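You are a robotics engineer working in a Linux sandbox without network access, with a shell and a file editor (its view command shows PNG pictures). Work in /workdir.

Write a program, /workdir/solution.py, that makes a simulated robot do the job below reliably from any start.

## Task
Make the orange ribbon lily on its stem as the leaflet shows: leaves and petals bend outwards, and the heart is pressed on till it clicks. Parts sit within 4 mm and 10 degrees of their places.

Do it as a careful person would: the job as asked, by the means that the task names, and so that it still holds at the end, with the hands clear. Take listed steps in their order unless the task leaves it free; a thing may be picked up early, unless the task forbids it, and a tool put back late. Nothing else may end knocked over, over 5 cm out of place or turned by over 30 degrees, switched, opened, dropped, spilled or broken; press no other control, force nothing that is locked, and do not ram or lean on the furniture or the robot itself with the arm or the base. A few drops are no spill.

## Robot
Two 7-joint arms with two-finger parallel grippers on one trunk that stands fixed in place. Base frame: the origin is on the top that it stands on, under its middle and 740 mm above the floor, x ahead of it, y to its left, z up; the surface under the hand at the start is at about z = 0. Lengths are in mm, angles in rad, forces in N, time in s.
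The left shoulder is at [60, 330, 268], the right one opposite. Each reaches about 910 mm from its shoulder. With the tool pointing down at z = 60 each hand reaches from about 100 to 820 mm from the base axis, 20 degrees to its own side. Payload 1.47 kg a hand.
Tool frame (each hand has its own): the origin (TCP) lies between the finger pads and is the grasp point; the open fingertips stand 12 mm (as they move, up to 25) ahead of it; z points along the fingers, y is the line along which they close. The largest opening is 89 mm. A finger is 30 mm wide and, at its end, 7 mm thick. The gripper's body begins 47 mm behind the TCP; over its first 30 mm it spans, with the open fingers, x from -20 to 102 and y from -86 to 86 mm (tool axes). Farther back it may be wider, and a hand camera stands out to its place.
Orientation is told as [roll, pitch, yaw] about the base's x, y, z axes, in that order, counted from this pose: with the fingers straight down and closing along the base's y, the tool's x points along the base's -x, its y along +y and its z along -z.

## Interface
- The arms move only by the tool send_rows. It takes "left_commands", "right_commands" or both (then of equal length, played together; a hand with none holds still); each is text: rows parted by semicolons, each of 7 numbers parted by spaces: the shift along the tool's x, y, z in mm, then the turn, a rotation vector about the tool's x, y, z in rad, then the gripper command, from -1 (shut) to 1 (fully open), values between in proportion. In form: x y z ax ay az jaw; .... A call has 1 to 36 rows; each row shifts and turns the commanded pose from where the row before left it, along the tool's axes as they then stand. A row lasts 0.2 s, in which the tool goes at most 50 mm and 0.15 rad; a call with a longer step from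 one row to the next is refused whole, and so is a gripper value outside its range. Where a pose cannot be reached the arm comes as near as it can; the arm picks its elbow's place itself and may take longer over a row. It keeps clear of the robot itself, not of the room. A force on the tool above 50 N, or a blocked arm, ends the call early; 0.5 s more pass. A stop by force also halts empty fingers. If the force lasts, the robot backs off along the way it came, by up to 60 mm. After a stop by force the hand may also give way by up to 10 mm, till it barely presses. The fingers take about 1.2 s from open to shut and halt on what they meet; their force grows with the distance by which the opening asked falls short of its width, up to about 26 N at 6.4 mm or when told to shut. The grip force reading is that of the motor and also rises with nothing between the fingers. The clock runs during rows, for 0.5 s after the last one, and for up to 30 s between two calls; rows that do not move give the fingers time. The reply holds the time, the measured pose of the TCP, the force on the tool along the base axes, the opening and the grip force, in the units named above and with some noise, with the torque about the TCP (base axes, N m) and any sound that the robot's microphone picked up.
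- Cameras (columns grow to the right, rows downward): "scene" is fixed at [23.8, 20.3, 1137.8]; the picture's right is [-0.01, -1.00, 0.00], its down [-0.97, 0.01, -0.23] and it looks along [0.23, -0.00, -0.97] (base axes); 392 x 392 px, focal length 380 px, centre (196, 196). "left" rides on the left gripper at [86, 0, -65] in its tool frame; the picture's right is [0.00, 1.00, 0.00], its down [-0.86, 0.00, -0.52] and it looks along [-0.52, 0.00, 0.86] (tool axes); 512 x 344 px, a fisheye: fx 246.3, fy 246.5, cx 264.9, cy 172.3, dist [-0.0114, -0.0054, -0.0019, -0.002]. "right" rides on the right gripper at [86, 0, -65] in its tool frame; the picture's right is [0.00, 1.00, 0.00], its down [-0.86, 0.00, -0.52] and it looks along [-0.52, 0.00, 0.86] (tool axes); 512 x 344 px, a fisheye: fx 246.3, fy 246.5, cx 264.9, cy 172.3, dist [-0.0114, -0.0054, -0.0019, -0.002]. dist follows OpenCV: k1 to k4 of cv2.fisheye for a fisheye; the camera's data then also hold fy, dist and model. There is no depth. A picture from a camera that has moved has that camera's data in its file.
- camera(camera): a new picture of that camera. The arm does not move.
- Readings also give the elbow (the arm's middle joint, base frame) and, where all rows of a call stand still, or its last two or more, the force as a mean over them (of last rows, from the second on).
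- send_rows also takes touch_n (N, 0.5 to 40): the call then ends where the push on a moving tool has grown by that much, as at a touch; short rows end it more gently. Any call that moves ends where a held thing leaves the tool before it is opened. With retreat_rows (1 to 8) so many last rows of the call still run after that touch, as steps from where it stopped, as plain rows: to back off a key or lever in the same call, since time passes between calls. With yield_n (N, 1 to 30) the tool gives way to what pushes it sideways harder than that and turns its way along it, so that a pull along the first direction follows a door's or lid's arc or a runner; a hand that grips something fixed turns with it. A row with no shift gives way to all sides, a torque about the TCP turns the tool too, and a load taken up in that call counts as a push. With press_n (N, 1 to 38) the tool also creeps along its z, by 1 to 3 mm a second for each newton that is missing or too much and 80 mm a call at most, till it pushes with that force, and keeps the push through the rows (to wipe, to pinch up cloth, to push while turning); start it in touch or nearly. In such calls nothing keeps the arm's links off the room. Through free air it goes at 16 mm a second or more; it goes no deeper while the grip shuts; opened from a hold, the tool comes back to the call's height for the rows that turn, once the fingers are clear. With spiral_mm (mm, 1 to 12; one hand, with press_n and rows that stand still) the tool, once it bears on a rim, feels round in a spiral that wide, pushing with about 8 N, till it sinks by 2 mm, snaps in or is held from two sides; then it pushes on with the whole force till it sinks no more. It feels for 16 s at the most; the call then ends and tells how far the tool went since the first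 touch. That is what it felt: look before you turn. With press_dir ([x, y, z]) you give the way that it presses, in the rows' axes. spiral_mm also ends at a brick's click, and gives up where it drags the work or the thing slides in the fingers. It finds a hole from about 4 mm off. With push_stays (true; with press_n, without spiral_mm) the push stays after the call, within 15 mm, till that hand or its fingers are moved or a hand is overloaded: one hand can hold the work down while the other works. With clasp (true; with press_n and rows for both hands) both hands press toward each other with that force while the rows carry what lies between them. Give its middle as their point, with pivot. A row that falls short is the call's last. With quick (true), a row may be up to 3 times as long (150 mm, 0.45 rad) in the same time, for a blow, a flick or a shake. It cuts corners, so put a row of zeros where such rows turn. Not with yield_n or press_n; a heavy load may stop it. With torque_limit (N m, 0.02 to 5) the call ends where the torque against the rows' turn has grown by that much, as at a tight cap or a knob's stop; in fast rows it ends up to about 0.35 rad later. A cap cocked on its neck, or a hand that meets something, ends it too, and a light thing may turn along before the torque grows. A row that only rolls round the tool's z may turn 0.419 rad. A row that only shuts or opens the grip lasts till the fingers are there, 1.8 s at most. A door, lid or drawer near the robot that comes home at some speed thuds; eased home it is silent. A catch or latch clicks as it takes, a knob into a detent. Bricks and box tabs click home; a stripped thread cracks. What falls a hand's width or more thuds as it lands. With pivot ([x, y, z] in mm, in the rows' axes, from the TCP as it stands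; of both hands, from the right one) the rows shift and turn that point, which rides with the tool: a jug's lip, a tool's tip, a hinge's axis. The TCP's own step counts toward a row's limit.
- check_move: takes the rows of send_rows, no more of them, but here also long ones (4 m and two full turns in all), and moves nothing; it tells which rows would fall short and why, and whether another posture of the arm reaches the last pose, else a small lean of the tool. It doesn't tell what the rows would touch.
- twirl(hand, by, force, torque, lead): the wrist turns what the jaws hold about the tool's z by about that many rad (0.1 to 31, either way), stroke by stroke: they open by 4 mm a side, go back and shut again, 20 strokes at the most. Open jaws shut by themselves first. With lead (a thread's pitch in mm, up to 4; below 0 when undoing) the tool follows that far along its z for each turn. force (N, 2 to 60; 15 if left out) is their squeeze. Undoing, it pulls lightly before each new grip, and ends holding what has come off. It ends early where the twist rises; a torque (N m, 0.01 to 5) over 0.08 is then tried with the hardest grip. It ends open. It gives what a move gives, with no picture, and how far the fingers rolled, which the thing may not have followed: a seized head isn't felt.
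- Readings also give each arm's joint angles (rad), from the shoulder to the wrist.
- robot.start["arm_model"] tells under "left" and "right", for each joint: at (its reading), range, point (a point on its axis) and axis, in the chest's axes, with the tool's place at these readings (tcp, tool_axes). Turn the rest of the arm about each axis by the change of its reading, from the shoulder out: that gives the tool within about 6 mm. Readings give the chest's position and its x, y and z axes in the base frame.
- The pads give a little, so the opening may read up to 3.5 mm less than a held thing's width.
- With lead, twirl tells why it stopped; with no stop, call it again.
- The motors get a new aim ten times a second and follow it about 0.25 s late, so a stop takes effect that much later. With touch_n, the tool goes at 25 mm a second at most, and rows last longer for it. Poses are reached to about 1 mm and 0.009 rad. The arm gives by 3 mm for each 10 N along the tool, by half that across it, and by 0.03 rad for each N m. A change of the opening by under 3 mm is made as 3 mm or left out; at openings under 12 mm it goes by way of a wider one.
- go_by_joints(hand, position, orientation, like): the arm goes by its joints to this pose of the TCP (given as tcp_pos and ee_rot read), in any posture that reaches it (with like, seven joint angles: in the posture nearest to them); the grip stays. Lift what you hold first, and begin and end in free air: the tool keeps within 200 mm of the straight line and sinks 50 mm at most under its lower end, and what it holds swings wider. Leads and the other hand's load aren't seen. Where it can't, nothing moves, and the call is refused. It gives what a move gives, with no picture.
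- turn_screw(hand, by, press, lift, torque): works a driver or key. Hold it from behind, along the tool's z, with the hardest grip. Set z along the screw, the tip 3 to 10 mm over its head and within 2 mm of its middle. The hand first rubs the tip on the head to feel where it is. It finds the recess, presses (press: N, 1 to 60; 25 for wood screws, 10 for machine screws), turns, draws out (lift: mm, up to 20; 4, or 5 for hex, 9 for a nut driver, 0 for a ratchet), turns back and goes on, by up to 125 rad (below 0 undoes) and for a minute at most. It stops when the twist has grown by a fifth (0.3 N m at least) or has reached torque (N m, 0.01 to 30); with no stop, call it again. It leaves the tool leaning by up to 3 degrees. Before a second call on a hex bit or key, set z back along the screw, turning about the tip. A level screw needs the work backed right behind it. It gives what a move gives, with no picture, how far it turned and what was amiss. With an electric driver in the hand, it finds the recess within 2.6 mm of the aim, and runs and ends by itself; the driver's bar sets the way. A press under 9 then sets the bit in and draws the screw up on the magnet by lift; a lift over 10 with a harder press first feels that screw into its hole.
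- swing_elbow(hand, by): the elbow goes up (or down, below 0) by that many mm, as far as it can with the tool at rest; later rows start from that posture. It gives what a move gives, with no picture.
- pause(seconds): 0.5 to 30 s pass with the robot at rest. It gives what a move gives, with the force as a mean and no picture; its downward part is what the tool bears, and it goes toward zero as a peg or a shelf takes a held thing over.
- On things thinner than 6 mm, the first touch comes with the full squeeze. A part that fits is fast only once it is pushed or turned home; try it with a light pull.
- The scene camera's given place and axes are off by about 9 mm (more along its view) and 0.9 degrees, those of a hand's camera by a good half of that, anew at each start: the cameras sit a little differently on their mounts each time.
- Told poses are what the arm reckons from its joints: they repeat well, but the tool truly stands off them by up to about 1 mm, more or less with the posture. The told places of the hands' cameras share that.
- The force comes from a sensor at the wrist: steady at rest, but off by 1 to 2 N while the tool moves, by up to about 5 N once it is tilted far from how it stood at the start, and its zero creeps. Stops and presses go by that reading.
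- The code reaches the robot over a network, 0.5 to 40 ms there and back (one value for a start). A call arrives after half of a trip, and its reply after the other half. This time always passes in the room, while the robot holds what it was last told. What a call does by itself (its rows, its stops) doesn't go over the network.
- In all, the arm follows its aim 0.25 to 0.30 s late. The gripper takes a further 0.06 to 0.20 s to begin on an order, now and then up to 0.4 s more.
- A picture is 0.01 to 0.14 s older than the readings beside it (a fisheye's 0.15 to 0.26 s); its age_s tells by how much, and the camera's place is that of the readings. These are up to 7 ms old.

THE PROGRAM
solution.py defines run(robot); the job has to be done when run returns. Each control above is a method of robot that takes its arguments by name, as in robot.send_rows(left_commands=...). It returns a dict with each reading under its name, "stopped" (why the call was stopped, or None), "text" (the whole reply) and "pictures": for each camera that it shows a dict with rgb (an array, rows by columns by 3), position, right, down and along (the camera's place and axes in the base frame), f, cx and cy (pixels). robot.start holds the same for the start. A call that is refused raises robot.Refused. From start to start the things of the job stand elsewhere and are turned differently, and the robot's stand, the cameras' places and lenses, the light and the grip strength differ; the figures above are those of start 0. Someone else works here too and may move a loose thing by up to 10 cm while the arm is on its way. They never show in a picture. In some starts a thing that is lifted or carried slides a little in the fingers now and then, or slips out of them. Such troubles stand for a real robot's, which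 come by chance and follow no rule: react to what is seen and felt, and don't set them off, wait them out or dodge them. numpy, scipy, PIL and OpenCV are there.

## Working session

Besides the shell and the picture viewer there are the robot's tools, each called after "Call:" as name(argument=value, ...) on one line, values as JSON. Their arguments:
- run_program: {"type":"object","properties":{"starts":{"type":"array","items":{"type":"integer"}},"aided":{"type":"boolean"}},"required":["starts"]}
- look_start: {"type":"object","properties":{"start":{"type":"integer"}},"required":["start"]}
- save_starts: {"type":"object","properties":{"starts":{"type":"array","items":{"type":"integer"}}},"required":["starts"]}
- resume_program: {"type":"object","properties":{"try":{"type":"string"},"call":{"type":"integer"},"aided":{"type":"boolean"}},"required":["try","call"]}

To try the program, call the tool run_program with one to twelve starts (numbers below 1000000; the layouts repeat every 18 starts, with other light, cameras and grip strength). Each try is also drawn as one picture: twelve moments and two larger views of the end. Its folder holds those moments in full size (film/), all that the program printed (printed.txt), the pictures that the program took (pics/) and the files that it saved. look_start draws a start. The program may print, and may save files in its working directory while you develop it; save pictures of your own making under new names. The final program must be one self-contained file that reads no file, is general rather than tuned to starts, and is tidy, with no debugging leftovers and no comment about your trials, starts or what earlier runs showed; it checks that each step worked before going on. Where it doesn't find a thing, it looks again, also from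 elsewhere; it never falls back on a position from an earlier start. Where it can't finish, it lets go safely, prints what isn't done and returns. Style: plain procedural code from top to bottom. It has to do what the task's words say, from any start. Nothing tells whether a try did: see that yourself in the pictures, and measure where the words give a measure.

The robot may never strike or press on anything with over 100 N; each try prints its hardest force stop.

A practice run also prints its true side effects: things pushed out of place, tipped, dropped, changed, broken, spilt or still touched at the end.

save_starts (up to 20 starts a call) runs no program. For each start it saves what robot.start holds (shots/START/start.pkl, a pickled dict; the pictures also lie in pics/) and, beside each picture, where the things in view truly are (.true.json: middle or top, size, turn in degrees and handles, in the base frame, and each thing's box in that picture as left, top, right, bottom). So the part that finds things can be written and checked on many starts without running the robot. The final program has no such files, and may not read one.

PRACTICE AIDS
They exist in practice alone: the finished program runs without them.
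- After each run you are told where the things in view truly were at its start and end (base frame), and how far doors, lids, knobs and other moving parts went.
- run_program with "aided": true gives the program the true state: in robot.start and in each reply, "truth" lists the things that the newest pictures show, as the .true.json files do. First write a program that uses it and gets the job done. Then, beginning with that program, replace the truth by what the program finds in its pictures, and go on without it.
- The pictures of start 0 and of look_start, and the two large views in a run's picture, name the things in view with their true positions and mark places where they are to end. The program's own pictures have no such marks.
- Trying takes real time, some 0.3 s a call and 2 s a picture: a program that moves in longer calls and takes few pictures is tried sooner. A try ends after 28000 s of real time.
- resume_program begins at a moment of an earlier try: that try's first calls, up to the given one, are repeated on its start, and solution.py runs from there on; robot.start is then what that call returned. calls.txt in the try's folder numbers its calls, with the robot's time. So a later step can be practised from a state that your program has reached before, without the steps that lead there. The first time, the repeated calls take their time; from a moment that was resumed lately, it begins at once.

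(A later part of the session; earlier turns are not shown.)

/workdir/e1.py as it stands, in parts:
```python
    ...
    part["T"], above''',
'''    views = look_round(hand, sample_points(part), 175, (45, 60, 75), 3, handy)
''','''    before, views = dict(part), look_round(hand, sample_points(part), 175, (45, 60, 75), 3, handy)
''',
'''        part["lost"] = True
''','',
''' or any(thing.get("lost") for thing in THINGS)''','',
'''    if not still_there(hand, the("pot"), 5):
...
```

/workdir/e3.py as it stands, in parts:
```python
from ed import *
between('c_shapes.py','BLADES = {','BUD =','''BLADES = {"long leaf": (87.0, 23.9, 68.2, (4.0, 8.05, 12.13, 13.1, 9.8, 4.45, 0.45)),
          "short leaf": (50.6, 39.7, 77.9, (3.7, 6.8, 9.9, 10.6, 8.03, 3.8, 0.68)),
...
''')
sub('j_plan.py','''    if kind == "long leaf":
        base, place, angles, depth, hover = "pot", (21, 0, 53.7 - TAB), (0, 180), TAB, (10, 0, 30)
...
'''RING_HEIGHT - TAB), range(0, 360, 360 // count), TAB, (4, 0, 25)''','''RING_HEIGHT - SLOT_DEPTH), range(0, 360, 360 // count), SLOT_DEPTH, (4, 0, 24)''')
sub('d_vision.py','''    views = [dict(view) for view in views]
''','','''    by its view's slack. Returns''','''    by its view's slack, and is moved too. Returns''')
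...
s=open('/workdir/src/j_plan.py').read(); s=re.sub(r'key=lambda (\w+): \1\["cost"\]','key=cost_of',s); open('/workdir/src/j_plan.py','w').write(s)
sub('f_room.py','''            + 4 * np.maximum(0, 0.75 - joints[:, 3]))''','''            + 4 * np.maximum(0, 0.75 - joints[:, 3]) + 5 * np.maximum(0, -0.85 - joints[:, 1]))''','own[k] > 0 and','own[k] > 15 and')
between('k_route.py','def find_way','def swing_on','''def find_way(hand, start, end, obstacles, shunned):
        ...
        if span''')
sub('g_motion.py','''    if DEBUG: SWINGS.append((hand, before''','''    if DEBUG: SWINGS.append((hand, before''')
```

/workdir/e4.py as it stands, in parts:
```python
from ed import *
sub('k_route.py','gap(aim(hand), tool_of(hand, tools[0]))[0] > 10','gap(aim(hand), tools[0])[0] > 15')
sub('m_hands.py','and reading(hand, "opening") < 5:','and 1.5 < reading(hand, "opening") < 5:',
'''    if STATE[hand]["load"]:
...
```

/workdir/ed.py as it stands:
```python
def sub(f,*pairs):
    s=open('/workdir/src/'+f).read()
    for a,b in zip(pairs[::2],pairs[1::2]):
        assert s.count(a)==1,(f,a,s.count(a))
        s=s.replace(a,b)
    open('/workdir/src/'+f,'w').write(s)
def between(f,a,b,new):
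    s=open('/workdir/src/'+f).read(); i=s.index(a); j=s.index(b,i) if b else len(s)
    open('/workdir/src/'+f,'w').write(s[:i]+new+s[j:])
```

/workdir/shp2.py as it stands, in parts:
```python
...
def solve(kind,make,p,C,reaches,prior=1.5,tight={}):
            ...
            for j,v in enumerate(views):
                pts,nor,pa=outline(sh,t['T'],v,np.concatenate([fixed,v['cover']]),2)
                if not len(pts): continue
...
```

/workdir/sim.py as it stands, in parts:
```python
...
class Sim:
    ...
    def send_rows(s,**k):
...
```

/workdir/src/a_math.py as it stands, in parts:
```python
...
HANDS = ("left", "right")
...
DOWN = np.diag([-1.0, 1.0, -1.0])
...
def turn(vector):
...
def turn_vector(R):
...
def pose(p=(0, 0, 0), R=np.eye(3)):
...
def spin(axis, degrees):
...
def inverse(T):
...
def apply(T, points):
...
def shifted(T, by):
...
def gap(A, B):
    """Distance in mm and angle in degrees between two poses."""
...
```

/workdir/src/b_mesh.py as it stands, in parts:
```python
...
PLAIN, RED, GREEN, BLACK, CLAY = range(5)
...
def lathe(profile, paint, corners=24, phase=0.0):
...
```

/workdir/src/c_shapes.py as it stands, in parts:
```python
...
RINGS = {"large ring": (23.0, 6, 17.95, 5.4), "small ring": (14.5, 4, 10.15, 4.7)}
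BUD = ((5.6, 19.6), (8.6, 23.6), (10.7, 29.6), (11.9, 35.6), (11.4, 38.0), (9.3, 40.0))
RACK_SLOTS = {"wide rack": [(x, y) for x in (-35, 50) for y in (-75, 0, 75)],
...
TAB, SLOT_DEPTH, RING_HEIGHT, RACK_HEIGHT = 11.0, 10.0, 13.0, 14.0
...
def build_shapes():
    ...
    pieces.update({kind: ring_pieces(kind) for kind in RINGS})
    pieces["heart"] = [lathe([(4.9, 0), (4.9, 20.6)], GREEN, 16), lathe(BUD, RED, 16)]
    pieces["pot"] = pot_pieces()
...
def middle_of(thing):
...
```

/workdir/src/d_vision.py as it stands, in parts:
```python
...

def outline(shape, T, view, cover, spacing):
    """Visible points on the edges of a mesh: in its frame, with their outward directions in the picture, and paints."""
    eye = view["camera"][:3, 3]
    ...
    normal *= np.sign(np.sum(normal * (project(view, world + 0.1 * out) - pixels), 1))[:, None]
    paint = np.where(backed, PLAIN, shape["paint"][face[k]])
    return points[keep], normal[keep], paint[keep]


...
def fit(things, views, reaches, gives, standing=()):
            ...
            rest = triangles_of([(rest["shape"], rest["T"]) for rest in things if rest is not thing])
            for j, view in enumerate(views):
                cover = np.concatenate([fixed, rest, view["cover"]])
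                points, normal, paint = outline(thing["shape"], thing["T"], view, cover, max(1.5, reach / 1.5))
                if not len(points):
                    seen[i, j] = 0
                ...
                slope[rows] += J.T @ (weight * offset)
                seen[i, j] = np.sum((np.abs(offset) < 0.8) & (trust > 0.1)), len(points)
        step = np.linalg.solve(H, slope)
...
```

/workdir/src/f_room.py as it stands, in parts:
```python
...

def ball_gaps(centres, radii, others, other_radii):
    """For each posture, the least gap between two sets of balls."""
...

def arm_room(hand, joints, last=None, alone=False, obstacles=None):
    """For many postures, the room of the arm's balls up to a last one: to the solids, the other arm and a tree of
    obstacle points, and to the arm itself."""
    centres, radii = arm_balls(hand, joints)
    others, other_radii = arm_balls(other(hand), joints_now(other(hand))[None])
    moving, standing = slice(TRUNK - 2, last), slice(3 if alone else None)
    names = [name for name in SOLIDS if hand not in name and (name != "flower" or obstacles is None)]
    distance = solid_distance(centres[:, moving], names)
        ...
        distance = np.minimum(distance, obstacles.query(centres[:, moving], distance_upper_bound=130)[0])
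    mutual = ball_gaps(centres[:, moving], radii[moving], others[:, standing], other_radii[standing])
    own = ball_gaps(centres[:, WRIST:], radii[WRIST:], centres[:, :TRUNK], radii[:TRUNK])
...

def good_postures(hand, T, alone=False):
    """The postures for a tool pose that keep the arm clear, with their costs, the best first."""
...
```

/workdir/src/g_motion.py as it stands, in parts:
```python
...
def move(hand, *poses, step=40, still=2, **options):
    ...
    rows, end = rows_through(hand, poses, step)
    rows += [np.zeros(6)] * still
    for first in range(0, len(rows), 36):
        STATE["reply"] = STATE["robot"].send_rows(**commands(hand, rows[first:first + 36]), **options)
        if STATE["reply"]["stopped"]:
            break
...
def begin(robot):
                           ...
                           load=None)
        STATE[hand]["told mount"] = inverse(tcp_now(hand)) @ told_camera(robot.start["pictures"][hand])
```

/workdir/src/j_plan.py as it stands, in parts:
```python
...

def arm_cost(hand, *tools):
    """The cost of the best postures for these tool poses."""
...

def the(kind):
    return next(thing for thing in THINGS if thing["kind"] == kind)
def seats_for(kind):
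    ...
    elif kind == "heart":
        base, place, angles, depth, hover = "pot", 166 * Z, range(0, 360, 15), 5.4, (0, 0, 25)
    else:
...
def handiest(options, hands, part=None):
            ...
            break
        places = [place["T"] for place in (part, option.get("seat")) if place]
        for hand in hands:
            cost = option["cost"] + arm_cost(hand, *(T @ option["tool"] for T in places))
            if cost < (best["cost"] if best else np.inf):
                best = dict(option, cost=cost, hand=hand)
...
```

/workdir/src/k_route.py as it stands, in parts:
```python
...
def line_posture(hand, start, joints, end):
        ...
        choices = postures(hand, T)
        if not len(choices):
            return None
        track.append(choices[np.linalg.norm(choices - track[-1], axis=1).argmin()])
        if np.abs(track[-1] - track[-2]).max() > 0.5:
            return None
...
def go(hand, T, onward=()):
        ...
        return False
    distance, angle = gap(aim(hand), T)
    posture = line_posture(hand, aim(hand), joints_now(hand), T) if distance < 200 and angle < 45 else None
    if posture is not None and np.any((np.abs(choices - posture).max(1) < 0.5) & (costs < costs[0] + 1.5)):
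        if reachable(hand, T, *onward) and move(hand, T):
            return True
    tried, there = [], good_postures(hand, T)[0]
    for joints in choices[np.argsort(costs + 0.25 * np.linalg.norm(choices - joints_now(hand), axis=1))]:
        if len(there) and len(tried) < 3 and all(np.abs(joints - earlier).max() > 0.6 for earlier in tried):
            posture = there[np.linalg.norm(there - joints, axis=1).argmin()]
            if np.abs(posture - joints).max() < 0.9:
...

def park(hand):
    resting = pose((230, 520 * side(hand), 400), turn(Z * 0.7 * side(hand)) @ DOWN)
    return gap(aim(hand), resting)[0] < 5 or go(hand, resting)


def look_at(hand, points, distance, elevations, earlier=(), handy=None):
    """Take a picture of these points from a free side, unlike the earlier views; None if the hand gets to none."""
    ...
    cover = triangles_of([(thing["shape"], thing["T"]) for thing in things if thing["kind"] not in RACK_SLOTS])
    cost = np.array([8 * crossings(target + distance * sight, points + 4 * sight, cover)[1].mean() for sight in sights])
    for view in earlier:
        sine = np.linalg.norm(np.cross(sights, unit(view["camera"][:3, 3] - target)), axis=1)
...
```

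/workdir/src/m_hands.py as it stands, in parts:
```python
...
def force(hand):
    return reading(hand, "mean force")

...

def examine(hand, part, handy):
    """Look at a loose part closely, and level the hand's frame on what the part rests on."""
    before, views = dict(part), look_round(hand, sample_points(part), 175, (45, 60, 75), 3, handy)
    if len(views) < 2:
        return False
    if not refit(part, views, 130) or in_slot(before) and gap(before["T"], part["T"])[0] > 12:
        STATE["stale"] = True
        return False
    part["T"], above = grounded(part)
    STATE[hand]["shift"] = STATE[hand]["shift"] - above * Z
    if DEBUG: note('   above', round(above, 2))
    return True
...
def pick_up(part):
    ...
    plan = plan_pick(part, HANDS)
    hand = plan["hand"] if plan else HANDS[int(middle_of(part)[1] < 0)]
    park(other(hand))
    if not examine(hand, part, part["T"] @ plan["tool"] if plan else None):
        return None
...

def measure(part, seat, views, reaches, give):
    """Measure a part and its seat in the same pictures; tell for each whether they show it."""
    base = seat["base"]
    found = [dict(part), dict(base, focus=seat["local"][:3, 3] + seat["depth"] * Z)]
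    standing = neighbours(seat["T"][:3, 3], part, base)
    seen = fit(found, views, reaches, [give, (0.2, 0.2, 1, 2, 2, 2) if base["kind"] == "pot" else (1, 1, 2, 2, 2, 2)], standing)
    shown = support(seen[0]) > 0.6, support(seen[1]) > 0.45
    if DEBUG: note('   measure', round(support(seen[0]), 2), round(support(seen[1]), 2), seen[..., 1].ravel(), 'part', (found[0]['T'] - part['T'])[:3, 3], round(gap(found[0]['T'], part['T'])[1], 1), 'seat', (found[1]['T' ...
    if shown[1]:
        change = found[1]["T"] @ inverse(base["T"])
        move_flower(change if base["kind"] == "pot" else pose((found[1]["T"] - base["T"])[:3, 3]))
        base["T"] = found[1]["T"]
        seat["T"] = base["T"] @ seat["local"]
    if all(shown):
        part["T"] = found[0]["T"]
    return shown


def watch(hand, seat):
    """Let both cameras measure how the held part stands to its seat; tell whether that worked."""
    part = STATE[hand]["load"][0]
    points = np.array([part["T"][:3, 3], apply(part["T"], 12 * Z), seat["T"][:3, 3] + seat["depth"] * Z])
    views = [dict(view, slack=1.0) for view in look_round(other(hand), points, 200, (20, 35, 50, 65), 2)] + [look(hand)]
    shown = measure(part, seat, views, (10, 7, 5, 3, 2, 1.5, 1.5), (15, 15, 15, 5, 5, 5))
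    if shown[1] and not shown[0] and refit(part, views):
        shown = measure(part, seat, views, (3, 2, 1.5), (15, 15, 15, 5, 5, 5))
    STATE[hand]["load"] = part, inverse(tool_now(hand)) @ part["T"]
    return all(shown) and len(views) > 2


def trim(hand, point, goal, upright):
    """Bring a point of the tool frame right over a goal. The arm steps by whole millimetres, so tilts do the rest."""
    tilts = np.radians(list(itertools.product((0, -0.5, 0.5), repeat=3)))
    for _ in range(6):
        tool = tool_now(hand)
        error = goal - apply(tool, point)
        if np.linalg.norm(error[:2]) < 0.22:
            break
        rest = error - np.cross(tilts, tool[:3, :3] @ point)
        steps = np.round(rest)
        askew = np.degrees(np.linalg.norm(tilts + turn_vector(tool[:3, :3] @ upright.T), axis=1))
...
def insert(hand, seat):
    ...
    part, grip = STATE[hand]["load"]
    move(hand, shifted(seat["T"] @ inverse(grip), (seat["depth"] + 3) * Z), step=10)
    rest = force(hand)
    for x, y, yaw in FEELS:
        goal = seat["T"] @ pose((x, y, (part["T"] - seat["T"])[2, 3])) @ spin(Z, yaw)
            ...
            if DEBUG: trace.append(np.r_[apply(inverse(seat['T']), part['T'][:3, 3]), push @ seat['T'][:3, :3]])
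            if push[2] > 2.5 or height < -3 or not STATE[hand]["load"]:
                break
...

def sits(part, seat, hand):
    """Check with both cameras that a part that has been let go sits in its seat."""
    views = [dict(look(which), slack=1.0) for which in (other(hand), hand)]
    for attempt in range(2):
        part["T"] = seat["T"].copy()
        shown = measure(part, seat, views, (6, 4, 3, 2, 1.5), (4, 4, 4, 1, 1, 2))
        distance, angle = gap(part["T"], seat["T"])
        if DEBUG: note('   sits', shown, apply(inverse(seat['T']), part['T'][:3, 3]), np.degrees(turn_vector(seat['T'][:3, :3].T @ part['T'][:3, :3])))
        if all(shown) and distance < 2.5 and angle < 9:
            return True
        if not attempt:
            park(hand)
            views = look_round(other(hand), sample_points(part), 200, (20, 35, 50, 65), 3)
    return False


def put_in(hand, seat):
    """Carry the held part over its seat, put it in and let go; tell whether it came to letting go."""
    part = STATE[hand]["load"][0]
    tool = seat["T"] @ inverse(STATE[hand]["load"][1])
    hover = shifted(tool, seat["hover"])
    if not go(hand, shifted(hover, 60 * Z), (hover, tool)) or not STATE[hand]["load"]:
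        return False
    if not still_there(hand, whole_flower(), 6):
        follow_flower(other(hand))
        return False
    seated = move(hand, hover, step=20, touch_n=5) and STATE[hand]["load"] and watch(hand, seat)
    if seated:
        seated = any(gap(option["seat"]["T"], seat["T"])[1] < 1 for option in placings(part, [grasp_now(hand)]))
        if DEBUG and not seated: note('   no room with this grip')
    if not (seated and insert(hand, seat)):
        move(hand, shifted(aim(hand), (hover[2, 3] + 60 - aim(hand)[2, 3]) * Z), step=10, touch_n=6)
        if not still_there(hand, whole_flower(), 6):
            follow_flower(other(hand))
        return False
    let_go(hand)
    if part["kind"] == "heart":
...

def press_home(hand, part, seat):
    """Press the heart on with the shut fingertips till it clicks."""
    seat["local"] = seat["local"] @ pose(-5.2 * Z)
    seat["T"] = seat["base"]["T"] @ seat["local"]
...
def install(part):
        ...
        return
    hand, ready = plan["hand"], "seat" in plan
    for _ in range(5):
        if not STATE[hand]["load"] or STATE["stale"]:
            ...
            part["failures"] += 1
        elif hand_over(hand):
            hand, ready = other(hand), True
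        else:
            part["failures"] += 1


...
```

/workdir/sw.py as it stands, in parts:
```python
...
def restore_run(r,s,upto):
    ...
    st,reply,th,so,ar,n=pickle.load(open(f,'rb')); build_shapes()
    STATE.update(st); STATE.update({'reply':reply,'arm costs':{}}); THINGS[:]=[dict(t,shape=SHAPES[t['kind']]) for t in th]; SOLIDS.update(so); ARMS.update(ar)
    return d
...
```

```bash
cd /workdir; export OMP_NUM_THREADS=1; sed -i 's/SOLIDS.update(so); ARMS/SOLIDS.clear(); SOLIDS.update(so); ARMS/' sw.py; python - <<'E'
from ed import *
sub('c_shapes.py','BUD = ((5.6, 19.6), (8.6, 23.6), (10.7, 29.6), (11.9, 35.6), (11.4, 38.0), (9.3, 40.0))','BUD = ((5.6, 19.0), (9.1, 24.0), (11.3, 29.5), (12.3, 35.0), (11.4, 38.0), (9.3, 40.2))',
 'lathe([(4.9, 0), (4.9, 20.6)], GREEN, 16)','lathe([(5, 0), (5, 19.6)], GREEN, 16)')
sub('g_motion.py','''    rows += [np.zeros(6)] * still
    for first in range(0, len(rows), 36):
        STATE["reply"] = STATE["robot"].send_rows(**commands(hand, rows[first:first + 36]), **options)
''','''    calls = [rows[first:first + 28] for first in range(0, len(rows) or 1, 28)]
    calls[-1] += [np.zeros(6)] * still
    for call in calls:
        STATE["reply"] = STATE["robot"].send_rows(**commands(hand, call), **options)
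''',
'''        STATE[hand]["told mount"] = inverse(tcp_now(hand)) @ told_camera(robot.start["pictures"][hand])
''','''        STATE[hand]["told mount"] = inverse(tcp_now(hand)) @ told_camera(robot.start["pictures"][hand])
        STATE[hand]["resting"] = resting_posture(hand)
''')
sub('f_room.py','''def arm_room(hand, joints, last=None, alone=False, obstacles=None):
    """For many postures, the room of the arm's balls up to a last one: to the solids, the other arm and a tree of
    obstacle points, and to the arm itself."""''','''def arm_room(hand, joints, last=None, alone=False, obstacles=None):
    """For many postures, the room of the arm's balls up to a last one: to the solids, the other arm (taken as parked
    if this one is to work alone) and a tree of obstacle points, and to the arm itself."""''',
'''    others, other_radii = arm_balls(other(hand), joints_now(other(hand))[None])
    moving, standing = slice(TRUNK - 2, last), slice(3 if alone else None)
''','''    others, other_radii = arm_balls(other(hand), (STATE[other(hand)]["resting"] if alone else joints_now(other(hand)))[None])
    moving = slice(TRUNK - 2, last)
''','others[:, standing], other_radii[standing])','others, other_radii)',
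'def good_postures(','''def resting_pose(hand):
    return pose((360, 600 * side(hand), 380), turn(Z * 0.7 * side(hand)) @ DOWN)


def resting_posture(hand):
    """The posture of a parked arm, with its elbow high and out of the other arm's way."""
    joints = postures(hand, resting_pose(hand))
    elbows = arm_balls(hand, joints)[0][:, ELBOW - 1]
    return joints[np.argmax(elbows @ (0, 0.3 * side(hand), 1) + 300 * np.minimum(joint_slack(hand, joints), 0.4))]


def good_postures(''')
between('k_route.py','def park(hand):','def look_at(','''def park(hand):
    T = resting_pose(hand)
    return gap(aim(hand), T)[0] < 5 or travel(hand, T, STATE[hand]["resting"]) or go(hand, T)


''')
sub('k_route.py','''                    return True
    return False
''','''                    return True
    for tool in (T, *onward):
        STATE["arm costs"][pose_key(hand, tool)] = arm_cost(hand, tool) + 3
    return False
''','''    if not len(choices):
        return False
    distance, angle = gap(aim(hand), T)
''','''    distance, angle = gap(aim(hand), T)
''','np.any((np.abs(choices - posture).max(1) < 0.5) & (costs < costs[0] + 1.5)):','np.any((np.abs(choices - posture).max(1) < 0.5) & (costs < min(costs, default=0) + 1.5)):',
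'''    cost = np.array([8 * crossings(target + distance * sight, points + 4 * sight, cover)[1].mean() for sight in sights])
''','''    cost = np.array([np.mean(crossings(target + distance * sight, points + 4 * sight, cover), 1) @ (2, 6) for sight in sights])
''')
between('j_plan.py','def arm_cost(','# -----','''def pose_key(hand, T):
    return hand, np.round(T[:3] * (4, 4, 4, 1 / 15)).astype(int).tobytes()


def arm_cost(hand, *tools):
    """The cost of the best postures for these tool poses."""
    total = 0
    for T in tools:
        key = pose_key(hand, T)
        if key not in STATE["arm costs"]:
            STATE["arm costs"][key] = min(good_postures(hand, T, alone=True)[1], default=np.inf)
        total += STATE["arm costs"][key]
        if total == np.inf:
            break
    return total


''')
sub('j_plan.py','''        places = [place["T"] for place in (part, option.get("seat")) if place]
        for hand in hands:
            cost = option["cost"] + arm_cost(hand, *(T @ option["tool"] for T in places))
''','''        tools = [part["T"] @ option["tool"], way_out(part["T"] @ option["tool"])] if part else []
        if "seat" in option:
            tool = option["seat"]["T"] @ option["tool"]
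            tools += [tool, shifted(tool, option["seat"]["hover"] + 60 * Z)]
        for hand in hands:
            cost = option["cost"] + arm_cost(hand, *tools) / 2
''')
sub('d_vision.py','def outline(shape, T, view, cover, spacing):\n    """Visible points on the edges of a mesh: in its frame, with their outward directions in the picture, and paints."""',
'def outline(shape, T, view, cover, alike, spacing):\n    """Visible points on the edges of a mesh: in its frame, with their outward directions in the picture, their paints,\n    and their worth, which is less in front of triangles of a like colour."""',
'''    paint = np.where(backed, PLAIN, shape["paint"][face[k]])
    return points[keep], normal[keep], paint[keep]
''','''    faint = crossings(eye, (world + 0.4 * out)[keep], alike)[0]
    paint = np.where(backed[keep] | faint, PLAIN, shape["paint"][face[k[keep]]])
    return points[keep], normal[keep], paint, np.where(faint, 0.3, 1)
''',
'''            for j, view in enumerate(views):
                cover = np.concatenate([fixed, rest, view["cover"]])
                points, normal, paint = outline(thing["shape"], thing["T"], view, cover, max(1.5, reach / 1.5))
''','''            alike = triangles_of([(near["shape"], near["T"]) for near in standing
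                                  if near["shape"].get("colour") == thing["shape"].get("colour") == RED])
            for j, view in enumerate(views):
                cover = np.concatenate([fixed, rest, view["cover"]])
                points, normal, paint, worth = outline(thing["shape"], thing["T"], view, cover, alike, max(1.5, reach / 1.5))
''','''np.sum((np.abs(offset) < 0.8) & (trust > 0.1)), len(points)''','''worth @ ((np.abs(offset) < 0.8) & (trust > 0.1)), worth.sum()''')
sub('m_hands.py','''    return reading(hand, "mean force")''','''    return reading(hand, "mean force" if f"{hand}_mean force" in STATE["reply"] else "force")''')
E
sed -i 's/pts,n,pa=outline(t\[.shape.\],t\[.T.\],view,cover,\([0-9.]*\))/pts,n,pa,_=outline(t["shape"],t["T"],view,cover,[],\1)/' sv.py dev.py; sed -i "s/pts,nor,pa=outline(sh,t\['T'\],v,np.concatenate(\[fixed,v\['cover'\]\]),2)/pts,nor,pa,_=outline(sh,t['T'],v,np.concatenate([fixed,v['cover']]),[],2)/" shp2.py
cat > t9.py <<'E'
from sv import *
for spec in '14/2:1227m 14/2:1241m 14/1:1277m 14/1:1292m 14/1:1465m 14/1:1477m 14/2:1202m 14/1:1444m 14/2:1107m'.split():
    views,things,standing,c=load(find(spec)); out=[]
    for d in (pose(),pose((0,0,5)),spin(Y,14),spin(X,12),spin(Z,30),spin(Y,-15)):
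        th=[dict(things[0],T=things[0]['T']@d),dict(things[1])]
        s=fit(th,[dict(v) for v in views],(6,4,3,2,1.5),[(4,4,4,1,1,2),(1,1,2,2,2,2)],standing); out.append((round(support(s[0]),2).item(),np.round(gap(th[0]['T'],things[0]['T']),1).tolist()))
    print(spec,out)
E
python t9.py
```

```text
14/2:1227m [(0.83, [0.1, 0.7]), (0.67, [1.4, 1.2]), (0.49, [2.2, 12.4]), (0.36, [2.2, 13.0]), (0.17, [1.0, 31.5]), (0.14, [1.4, 15.5])]
14/2:1241m [(0.62, [0.9, 2.1]), (0.35, [2.6, 1.5]), (0.25, [1.7, 16.7]), (0.24, [3.1, 14.8]), (0.19, [0.4, 30.1]), (0.23, [2.1, 16.4])]
14/1:1277m [(0.75, [1.0, 1.9]), (0.44, [3.6, 4.1]), (0.15, [1.0, 14.1]), (0.06, [1.2, 12.6]), (0.22, [1.0, 28.6]), (0.24, [2.0, 17.8])]
14/1:1292m [(0.55, [0.3, 1.5]), (0.47, [2.1, 3.6]), (0.43, [3.1, 12.3]), (0.26, [2.8, 15.7]), (0.29, [1.3, 28.5]), (0.3, [1.8, 14.5])]
14/1:1465m [(0.72, [0.1, 0.5]), (0.51, [2.1, 2.3]), (0.11, [0.9, 13.8]), (0.21, [1.9, 14.1]), (0.2, [1.0, 29.8]), (0.17, [0.7, 15.5])]
14/1:1477m [(0.57, [1.2, 2.3]), (0.5, [3.1, 2.7]), (0.28, [0.6, 15.8]), (0.25, [1.4, 12.8]), (0.32, [0.8, 29.5]), (0.36, [2.7, 18.2])]
14/2:1202m [(0.84, [0.2, 0.5]), (0.52, [2.2, 1.2]), (0.19, [0.7, 14.7]), (0.21, [0.9, 12.4]), (0.24, [0.4, 27.5]), (0.2, [0.6, 14.3])]
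14/1:1444m [(0.75, [0.3, 0.5]), (0.4, [2.8, 1.4]), (0.25, [0.5, 14.5]), (0.34, [1.3, 12.7]), (0.34, [1.2, 27.2]), (0.24, [0.7, 15.6])]
14/2:1107m [(0.87, [0.6, 1.3]), (0.49, [2.5, 2.9]), (0.12, [1.9, 15.6]), (0.27, [0.6, 10.5]), (0.37, [1.8, 28.7]), (0.21, [2.3, 17.3])]
```

```bash
cd /workdir; export OMP_NUM_THREADS=1; python - <<'E'
from ed import *
sub('f_room.py','others, other_radii)\n    own','others, other_radii + 12)\n    own')
sub('j_plan.py','''"pot", 166 * Z, range(0, 360, 15), 5.4, (0, 0, 25)''','''"small ring", (RING_HEIGHT + PROUD) * Z, range(0, 360, 15), PIN_TOP - PIN_FOOT - PROUD, (0, 0, 25)''',
'''def the(kind):''','''# How far short of home the heart is let go, so that the fingers have room between the petals.
PROUD = 6.0


def the(kind):''')
between('m_hands.py','def measure(','def trim(','''def measure(part, seat, views, reaches, give):
    """Measure a part and its seat in the same pictures; tell for each how well they show it."""
    base = seat["base"]
    found = [dict(part), dict(base, focus=seat["local"][:3, 3] + seat["depth"] * Z)]
    standing = neighbours(seat["T"][:3, 3], part, base)
    seen = fit(found, views, reaches, [give, (0.2, 0.2, 1, 2, 2, 2) if base["kind"] == "pot" else (1, 1, 2, 2, 2, 2)], standing)
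    if DEBUG: note('   measure', round(support(seen[0]), 2), round(support(seen[1]), 2), seen[..., 1].ravel().round(), 'part', (found[0]['T'] - part['T'])[:3, 3], round(gap(found[0]['T'], part['T'])[1], 1), 'seat', (found[1]['T'] @ seat['local'] - seat['T'])[:3, 3], round(gap(found[1]['T'], base['T'])[1], 1)); shot('measure', views, found, standing, part['T'][:3, 3])
    if support(seen[1]) > 0.42:
        change = found[1]["T"] @ inverse(base["T"])
        move_flower(change if base["kind"] == "pot" else pose((found[1]["T"] - base["T"])[:3, 3]))
        base["T"] = found[1]["T"]
        seat["T"] = base["T"] @ seat["local"]
    if support(seen[0]) > 0.45:
        part["T"] = found[0]["T"]
    return support(seen[0]), support(seen[1])


def watch(hand, seat):
    """Let both cameras measure how the held part stands to its seat; tell whether that worked."""
    part = STATE[hand]["load"][0]
    points = np.array([part["T"][:3, 3], apply(part["T"], 12 * Z), seat["T"][:3, 3] + seat["depth"] * Z])
    views = [dict(view, slack=1.0) for view in look_round(other(hand), points, 200, (20, 35, 50, 65), 2)] + [look(hand)]
    part_shown, seat_shown = measure(part, seat, views, (10, 7, 5, 3, 2, 1.5, 1.5), (15, 15, 15, 5, 5, 5))
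    if part_shown < 0.62 and refit(part, views):
        part_shown, seat_shown = measure(part, seat, views, (3, 2, 1.5), (15, 15, 15, 5, 5, 5))
    STATE[hand]["load"] = part, inverse(tool_now(hand)) @ part["T"]
    return part_shown > 0.55 and seat_shown > 0.42 and len(views) > 2


def has_room(hand, seat):
    """Tell whether the held part, as it now sits in the fingers, can go straight into its seat; the other arm makes way."""
    part, grip = STATE[hand]["load"]
    tool = seat["T"] @ inverse(grip)
    distance, angle = gap(part["T"], shifted(seat["T"], seat["hover"]))
    options = [option for option in placings(part, [grasp_now(hand)]) if gap(option["seat"]["T"], seat["T"])[1] < 1]
    if DEBUG and not (options and distance < 20 and angle < 20): note('   no room with this grip', len(options), distance, angle)
    if not options or distance > 20 or angle > 20 or not reachable(hand, tool):
        return False
    balls, radii = arm_balls(hand, joints_now(hand)[None])
    swept = balls + np.array([(0, 0, 0), (tool - aim(hand))[:3, 3], (way_out(tool) - aim(hand))[:3, 3]])[:, None]
    return ball_gaps(swept, radii, *arm_balls(other(hand), joints_now(other(hand))[None])).min() > 20 or park(other(hand))


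''')
sub('m_hands.py','''    move(hand, shifted(seat["T"] @ inverse(grip), (seat["depth"] + 3) * Z), step=10)
    rest = force(hand)
''','''    if not move(hand, shifted(seat["T"] @ inverse(grip), (seat["depth"] + 3) * Z), step=10):
        return False
    rest, floor = force(hand), 0.5 if part["kind"] == "heart" else -2.5
''','height < -3 or','height < floor or')
between('m_hands.py','def sits(','def press_home(','''def sits(part, seat, hand):
    """Check with both cameras that a part that has been let go sits in its seat."""
    views = [dict(look(which), slack=1.0) for which in (other(hand), hand)]
    for enough in (0.6, 0.45):
        part["T"] = seat["T"].copy()
        shown = measure(part, seat, views, (6, 4, 3, 2, 1.5), (4, 4, 4, 1, 1, 2))[0]
        distance, angle = gap(part["T"], seat["T"])
        if DEBUG: note('   sits', shown > enough, apply(inverse(seat['T']), part['T'][:3, 3]), np.degrees(turn_vector(seat['T'][:3, :3].T @ part['T'][:3, :3])))
        if shown > enough and distance < 2.5 and angle < 9:
            return True
        if enough > 0.5:
            park(hand)
            views = look_round(other(hand), sample_points(part), 200, (20, 35, 50, 65), 3)
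    return False


def put_in(hand, seat):
    """Carry the held part over its seat, put it in and let go; tell whether it came to letting go."""
    part, grip = STATE[hand]["load"]
    tool = seat["T"] @ inverse(grip)
    hover = shifted(tool, seat["hover"])
    if not go(hand, shifted(hover, 60 * Z), (hover, tool)) or not STATE[hand]["load"]:
        return False
    if not (still_there(hand, whole_flower(), 6) and move(hand, hover, step=20, touch_n=5) and STATE[hand]["load"]
            and watch(hand, seat) and has_room(hand, seat) and insert(hand, seat)):
        move(hand, shifted(aim(hand), (hover[2, 3] + 60 - aim(hand)[2, 3]) * Z), step=10, touch_n=6)
        follow_flower(other(hand))
        return False
    let_go(hand)
    if part["kind"] == "heart":
        press_home(hand, part, seat)
    part["home"] = sits(part, seat, hand)
    return True


''')
sub('m_hands.py','pose(-5.2 * Z)','pose(-PROUD * Z)',
'''    hand, ready = plan["hand"], "seat" in plan
''','''    hand = plan["hand"]
    ready = "seat" in plan and abs(reading(hand, "opening") - plan["width"]) < 4
''','''        elif hand_over(hand):
            hand, ready = other(hand), True
        else:
            part["failures"] += 1
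''','''        else:
            passed = hand_over(hand)
            hand, ready = other(hand) if passed else hand, True
            part["failures"] += not passed
''',
'''    part["T"], above = grounded(part)
    STATE[hand]["shift"] = STATE[hand]["shift"] - above * Z
''','''    part["T"], above = grounded(part)
    STATE[hand]["shift"] = STATE[hand]["shift"] - above * Z
''',
'''    if not refit(part, views, 130) or''','''    follow_racks(views, middle_of(part))
    if not refit(part, views, 130) or''',
'''def examine(''','''def follow_racks(views, point):
    """Measure anew the racks near a point, and move the parts in their slots along."""
    for rack in [the(name) for name in racks_known() if solid_distance(point, [name]) < 50]:
        found = best_fit([dict(rack)], views, (14, 10, 7, 5, 3, 2, 1.5), FLAT, neighbours(point, rack))
        if DEBUG: note('   rack', round(found['support'], 2), (found['T'] - rack['T'])[:3, 3])
        if found["support"] > 0.5:
            change = shifted(found["T"], (rack["T"] - found["T"])[2, 3] * Z) @ inverse(rack["T"])
            for thing in [thing for thing in THINGS if thing is rack or solid_distance(thing["T"][:3, 3], [rack["kind"]]) < -1]:
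                thing["T"] = change @ thing["T"]
            mark_solids()
        STATE["stale"] |= found["support"] < 0.3


def examine(''',
'''    before, views = dict(part), look_round(hand, sample_points(part), 175, (45, 60, 75), 3, handy)
    if len(views) < 2:
        return False
    follow_racks(views, middle_of(part))
    if not refit(part, views, 130) or in_slot(before) and gap(before["T"], part["T"])[0] > 12:
''','''    views = look_round(hand, sample_points(part), 175, (45, 60, 75), 3, handy)
    if len(views) < 2:
        return False
    follow_racks(views, middle_of(part))
    if STATE["stale"] or not refit(part, views, 130):
''')
E
cat > x9.py <<'E'
LIMIT.update(fail=4,time=1700)
LIMIT['skip']=('long leaf','short leaf','wide petal','upright petal')
_ph=press_home
def press_home(hand,part,seat):
    checkpoint(f"ph{STATE['robot'].n:05d}"); note('PRESS',hand)
    _ph(hand,part,seat)
    base=aim(hand); top=seat['T'][:3,3]
    for roll in (0,30,60):
        R=spin(Z,roll)@pose(R=base[:3,:3]); out=[]
        set_opening(hand,32)
        if not reachable(hand,pose(top+70*Z)@R): continue
        move(hand,pose(top+70*Z)@R)
        for h in ((39,37,35,33,31,28,24,20) if roll==0 else (37,34,28)):
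            move(hand,pose(top+(h+fingertip(22))*Z)@R,step=10)
            STATE[hand]['opening']=0; move(hand,still=7); out.append((h,round(apply(tool_now(hand),fingertip(float(reading(hand,'opening')))*Z)[2]-top[2],1).item(),float(reading(hand,'opening')),force(hand).round(1).tolist())); set_opening(hand,32)
        note('PROBE',roll,out)
        move(hand,pose(top+90*Z)@R)
E
sh mk.sh x9.py; cat > t9.py <<'E'
from sw import *
from sv import load
restore_run(14,2,1241)
for h in HANDS: STATE[h]['resting']=resting_posture(h); print(STATE[h]['resting'])
v=load('runs/014_start2/shots/01254_refit.pkl')[0]; DEBUG=True; note=print; LAST=[]
follow_racks(v,np.array([460,-55,3.]))
import glob
for f in sorted(glob.glob('runs/014_start[19]/shots/*refit.pkl')):
    v,th,_,_=load(f); s=int(f.split('start')[1][0]); n=int(f.split('/')[-1][:5])
    if th[0]['T'][2,3]>40 or n>700: continue
    restore_run(14,s,n); print(s,n,end=' '); follow_racks(v,middle_of(th[0]))
E
python t9.py
```

```text
[ 0.77 -0.7  -1.    1.81 -0.58  1.72 -2.64]
[ 0.77 -0.7  -1.    1.81 -0.58  1.72 -2.64]
1 92 1 232 1 265 1 332 1 440 1 537 1 603 9 87 9 111 9 182 9 288 9 390 9 454 9 543 9 634 9 646 
```

```bash
cd /workdir; export OMP_NUM_THREADS=1; sed -i 's/DEBUG=True; note=print; LAST=\[\]/import dev; dev.DEBUG=True; dev.note=print; dev.LAST=[]/' t9.py; python t9.py
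```

```text
[ 0.77 -0.7  -1.    1.81 -0.58  1.72 -2.64]
[ 0.77 -0.7  -1.    1.81 -0.58  1.72 -2.64]
   rack 0.42 [-1.16  2.56  0.87]
1 92    rack 0.78 [-2.31 -0.5   0.  ]
1 232    rack 0.84 [ 0.43 -0.56  1.81]
1 265    rack 0.91 [ 0.13 -0.26  0.77]
1 332 1 440 1 537    rack 0.78 [ 0.76 -0.25  0.98]
1 603    rack 0.69 [ 0.91 -0.22  1.47]
9 87    rack 0.93 [1.39 0.39 0.21]
9 111    rack 0.85 [ 0.22 -0.27  0.64]
9 182    rack 0.91 [ 0.46  0.32 -0.19]
9 288 9 390    rack 0.79 [-2.74  0.25  0.05]
9 454    rack 0.81 [ 3.15 -0.59 -0.78]
9 543 9 634    rack 0.87 [-0.74 -0.1   0.19]
9 646    rack 0.78 [-0.53 -0.27 -0.63]
```

Call:
run_program(starts=[8,5,0,3])

```text
start 8: the program ran to its end; ended at 761 s after 436 calls; force stops 0; side effects: none; picture: runs/015_start8/film.png
truly, at the start (base frame, mm): flower pot middle [322.0, 122.0, 86.0], turned 87.0 degrees; long satin leaf middle [250.0, 12.0, 2.0], turned -67.0 degrees; long satin leaf middle [409.0, -154.0, 41.0], turned -1.0 degrees; short satin leaf middle [397.0, -212.0, 25.0], turned -1.0 degrees; short satin leaf middle [426.0, -391.0, 3.0], turned 89.0 degrees; large petal ring middle [472.0, 147.0, 7.0], turned 4.0 degrees; wide satin petal middle [227.0, 495.0, 1.0], turned 111.0 degrees; wide satin petal middle [331.0, 326.0, 30.0], turned -2.0 degrees; wide satin petal middle [193.0, 348.0, 1.0], turned 102.0 degrees; wide satin petal middle [505.0, 447.0, 3.0], turned 81.0 degrees; wide satin petal middle [391.0, -1.0, 1.0], turned -116.0 degrees; wide satin petal middle [321.0, 553.0, 1.0], turned 67.0 degrees; small petal ring middle [222.0, 195.0, 14.0], turned -3.0 degrees; upright satin petal middle [498.0, -40.0, 2.0], turned 41.0 degrees; upright satin petal middle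 [304.0, -152.0, 38.0], turned -1.0 degrees; upright satin petal middle [303.0, -210.0, 38.0], turned -1.0 degrees
truly, at the end (base frame, mm): flower pot middle [322.0, 122.0, 86.0], turned 87.0 degrees; long satin leaf middle [250.0, 12.0, 2.0], turned -67.0 degrees; long satin leaf middle [409.0, -154.0, 41.0], turned -1.0 degrees; short satin leaf middle [397.0, -212.0, 25.0], turned -1.0 degrees; short satin leaf middle [426.0, -391.0, 3.0], turned 89.0 degrees; large petal ring middle [322.0, 122.0, 142.0], turned -94.0 degrees; wide satin petal middle [227.0, 495.0, 1.0], turned 111.0 degrees; wide satin petal middle [331.0, 326.0, 30.0], turned -2.0 degrees; wide satin petal middle [193.0, 348.0, 1.0], turned 102.0 degrees; wide satin petal middle [505.0, 447.0, 3.0], turned 81.0 degrees; wide satin petal middle [391.0, -1.0, 1.0], turned -116.0 degrees; wide satin petal middle [321.0, 553.0, 1.0], turned 67.0 degrees; small petal ring middle [322.0, 122.0, 155.0], turned 86.0 degrees; upright satin petal middle [498.0, -40.0, 2.0], turned 41.0 degrees; upright satin petal middle [304.0, -152.0, 38.0], turned -1.0 degrees; upright satin petal middle [303.0, -210.0, 38.0], turned -1.0 degrees
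refused 0 of 102 home 3 rounds 5 calls 436 real 551

start 5: the program ran to its end; ended at 721 s after 450 calls; force stops 0; side effects: none; picture: runs/015_start5/film.png
truly, at the start (base frame, mm): flower pot middle [324.0, 68.0, 86.0], turned 10.0 degrees; long satin leaf middle [512.0, -124.0, 2.0], turned -36.0 degrees; long satin leaf middle [427.0, -121.0, 41.0], turned 0.0 degrees; short satin leaf middle [417.0, -179.0, 25.0], turned 0.0 degrees; short satin leaf middle [499.0, -61.0, 4.0], turned 158.0 degrees; large petal ring middle [203.0, 371.0, 14.0], turned 176.0 degrees; wide satin petal middle [61.0, 431.0, 1.0], turned -23.0 degrees; wide satin petal middle [339.0, 326.0, 30.0], turned -90.0 degrees; wide satin petal middle [618.0, 465.0, 1.0], turned -77.0 degrees; wide satin petal middle [368.0, 557.0, 1.0], turned 165.0 degrees; wide satin petal middle [168.0, 194.0, 1.0], turned -30.0 degrees; wide satin petal middle [398.0, 208.0, 1.0], turned 9.0 degrees; small petal ring middle [423.0, 474.0, 21.0], turned -81.0 degrees; upright satin petal middle [143.0, 12.0, 2.0], turned 15.0 degrees; upright satin petal middle [323.0, -121.0, 38.0], turned 0.0 degrees; upright satin petal middle [323.0, -179.0, 38.0], turned 0.0 degrees
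truly, at the end (base frame, mm): flower pot middle [324.0, 68.0, 86.0], turned 10.0 degrees; long satin leaf middle [512.0, -124.0, 2.0], turned -36.0 degrees; long satin leaf middle [427.0, -121.0, 41.0], turned 0.0 degrees; short satin leaf middle [417.0, -179.0, 25.0], turned 0.0 degrees; short satin leaf middle [499.0, -61.0, 4.0], turned 158.0 degrees; large petal ring middle [324.0, 68.0, 142.0], turned -111.0 degrees; wide satin petal middle [61.0, 431.0, 1.0], turned -23.0 degrees; wide satin petal middle [339.0, 326.0, 30.0], turned -90.0 degrees; wide satin petal middle [618.0, 465.0, 1.0], turned -77.0 degrees; wide satin petal middle [368.0, 557.0, 1.0], turned 165.0 degrees; wide satin petal middle [168.0, 194.0, 1.0], turned -30.0 degrees; wide satin petal middle [398.0, 208.0, 1.0], turned 9.0 degrees; small petal ring middle [324.0, 68.0, 155.0], turned -81.0 degrees; upright satin petal middle [143.0, 12.0, 2.0], turned 15.0 degrees; upright satin petal middle [323.0, -121.0, 38.0], turned 0.0 degrees; upright satin petal middle [323.0, -179.0, 38.0], turned 0.0 degrees
refused 7 of 110 home 3 rounds 4 calls 443 real 514

start 0: the program ran to its end; ended at 1010 s after 615 calls; force stops 0; side effects: none; picture: runs/015_start0/film.png
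truly, at the start (base frame, mm): flower pot middle [292.0, 78.0, 86.0], turned -78.0 degrees; long satin leaf middle [501.0, -248.0, 2.0], turned -56.0 degrees; long satin leaf middle [377.0, -171.0, 41.0], turned 0.0 degrees; short satin leaf middle [367.0, -229.0, 25.0], turned 0.0 degrees; short satin leaf middle [300.0, -429.0, 3.0], turned 147.0 degrees; large petal ring middle [186.0, 359.0, 21.0], turned 92.0 degrees; wide satin petal middle [357.0, 496.0, 1.0], turned -154.0 degrees; wide satin petal middle [288.0, 312.0, 29.0], turned 9.0 degrees; wide satin petal middle [415.0, 270.0, 9.0], turned -157.0 degrees; wide satin petal middle [178.0, 200.0, 6.0], turned -54.0 degrees; wide satin petal middle [288.0, 188.0, 3.0], turned 157.0 degrees; wide satin petal middle [140.0, 474.0, 1.0], turned -160.0 degrees; small petal ring middle [127.0, 0.0, 7.0], turned 14.0 degrees; upright satin petal middle [82.0, -98.0, 2.0], turned -52.0 degrees; upright satin petal middle [273.0, -171.0, 38.0], turned 0.0 degrees; upright satin petal middle [273.0, -229.0, 38.0], turned 0.0 degrees
truly, at the end (base frame, mm): flower pot middle [292.0, 78.0, 86.0], turned -78.0 degrees; long satin leaf middle [501.0, -248.0, 2.0], turned -56.0 degrees; long satin leaf middle [377.0, -171.0, 41.0], turned 0.0 degrees; short satin leaf middle [367.0, -229.0, 25.0], turned 0.0 degrees; short satin leaf middle [300.0, -429.0, 3.0], turned 147.0 degrees; large petal ring middle [292.0, 78.0, 142.0], turned 102.0 degrees; wide satin petal middle [357.0, 496.0, 1.0], turned -154.0 degrees; wide satin petal middle [288.0, 312.0, 29.0], turned 9.0 degrees; wide satin petal middle [415.0, 270.0, 9.0], turned -157.0 degrees; wide satin petal middle [178.0, 200.0, 6.0], turned -55.0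 degrees; wide satin petal middle [288.0, 188.0, 3.0], turned 157.0 degrees; wide satin petal middle [140.0, 474.0, 1.0], turned -160.0 degrees; small petal ring middle [292.0, 78.0, 155.0], turned -168.0 degrees; upright satin petal middle [82.0, -98.0, 2.0], turned -52.0 degrees; upright satin petal middle [273.0, -171.0, 38.0], turned 0.0 degrees; upright satin petal middle [273.0, -229.0, 38.0], turned 0.0 degrees
refused 3 of 137 home 3 rounds 5 calls 612 real 681

start 3: the program ran to its end; ended at 676 s after 406 calls; force stops 0; side effects: none; picture: runs/015_start3/film.png
truly, at the start (base frame, mm): flower pot middle [376.0, 28.0, 86.0], turned -93.0 degrees; long satin leaf middle [280.0, -390.0, 2.0], turned 19.0 degrees; long satin leaf middle [427.0, -171.0, 41.0], turned 0.0 degrees; short satin leaf middle [417.0, -229.0, 25.0], turned 0.0 degrees; short satin leaf middle [487.0, -16.0, 3.0], turned 97.0 degrees; large petal ring middle [424.0, 488.0, 14.0], turned 133.0 degrees; wide satin petal middle [262.0, 464.0, 8.0], turned -88.0 degrees; wide satin petal middle [307.0, 367.0, 29.0], turned -8.0 degrees; wide satin petal middle [278.0, 175.0, 1.0], turned 8.0 degrees; wide satin petal middle [462.0, 380.0, 8.0], turned 162.0 degrees; wide satin petal middle [408.0, 266.0, 9.0], turned 170.0 degrees; wide satin petal middle [232.0, 5.0, 1.0], turned 152.0 degrees; small petal ring middle [285.0, 271.0, 21.0], turned 166.0 degrees; upright satin petal middle [191.0, -268.0, 8.0], turned -22.0 degrees; upright satin petal middle [323.0, -171.0, 38.0], turned 0.0 degrees; upright satin petal middle [323.0, -229.0, 38.0], turned 0.0 degrees
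truly, at the end (base frame, mm): flower pot middle [376.0, 28.0, 86.0], turned -93.0 degrees; long satin leaf middle [280.0, -390.0, 2.0], turned 19.0 degrees; long satin leaf middle [427.0, -171.0, 41.0], turned 0.0 degrees; short satin leaf middle [417.0, -229.0, 25.0], turned 0.0 degrees; short satin leaf middle [487.0, -16.0, 3.0], turned 97.0 degrees; large petal ring middle [376.0, 28.0, 142.0], turned 26.0 degrees; wide satin petal middle [262.0, 464.0, 8.0], turned -88.0 degrees; wide satin petal middle [307.0, 367.0, 29.0], turned -8.0 degrees; wide satin petal middle [278.0, 175.0, 1.0], turned 8.0 degrees; wide satin petal middle [462.0, 380.0, 8.0], turned 162.0 degrees; wide satin petal middle [408.0, 266.0, 9.0], turned 170.0 degrees; wide satin petal middle [232.0, 5.0, 1.0], turned 152.0 degrees; small petal ring middle [375.0, 28.0, 155.0], turned 177.0 degrees; upright satin petal middle [191.0, -268.0, 8.0], turned -22.0 degrees; upright satin petal middle [323.0, -171.0, 38.0], turned 0.0 degrees; upright satin petal middle [323.0, -229.0, 38.0], turned 0.0 degrees
refused 2 of 87 home 3 rounds 4 calls 404 real 467
```

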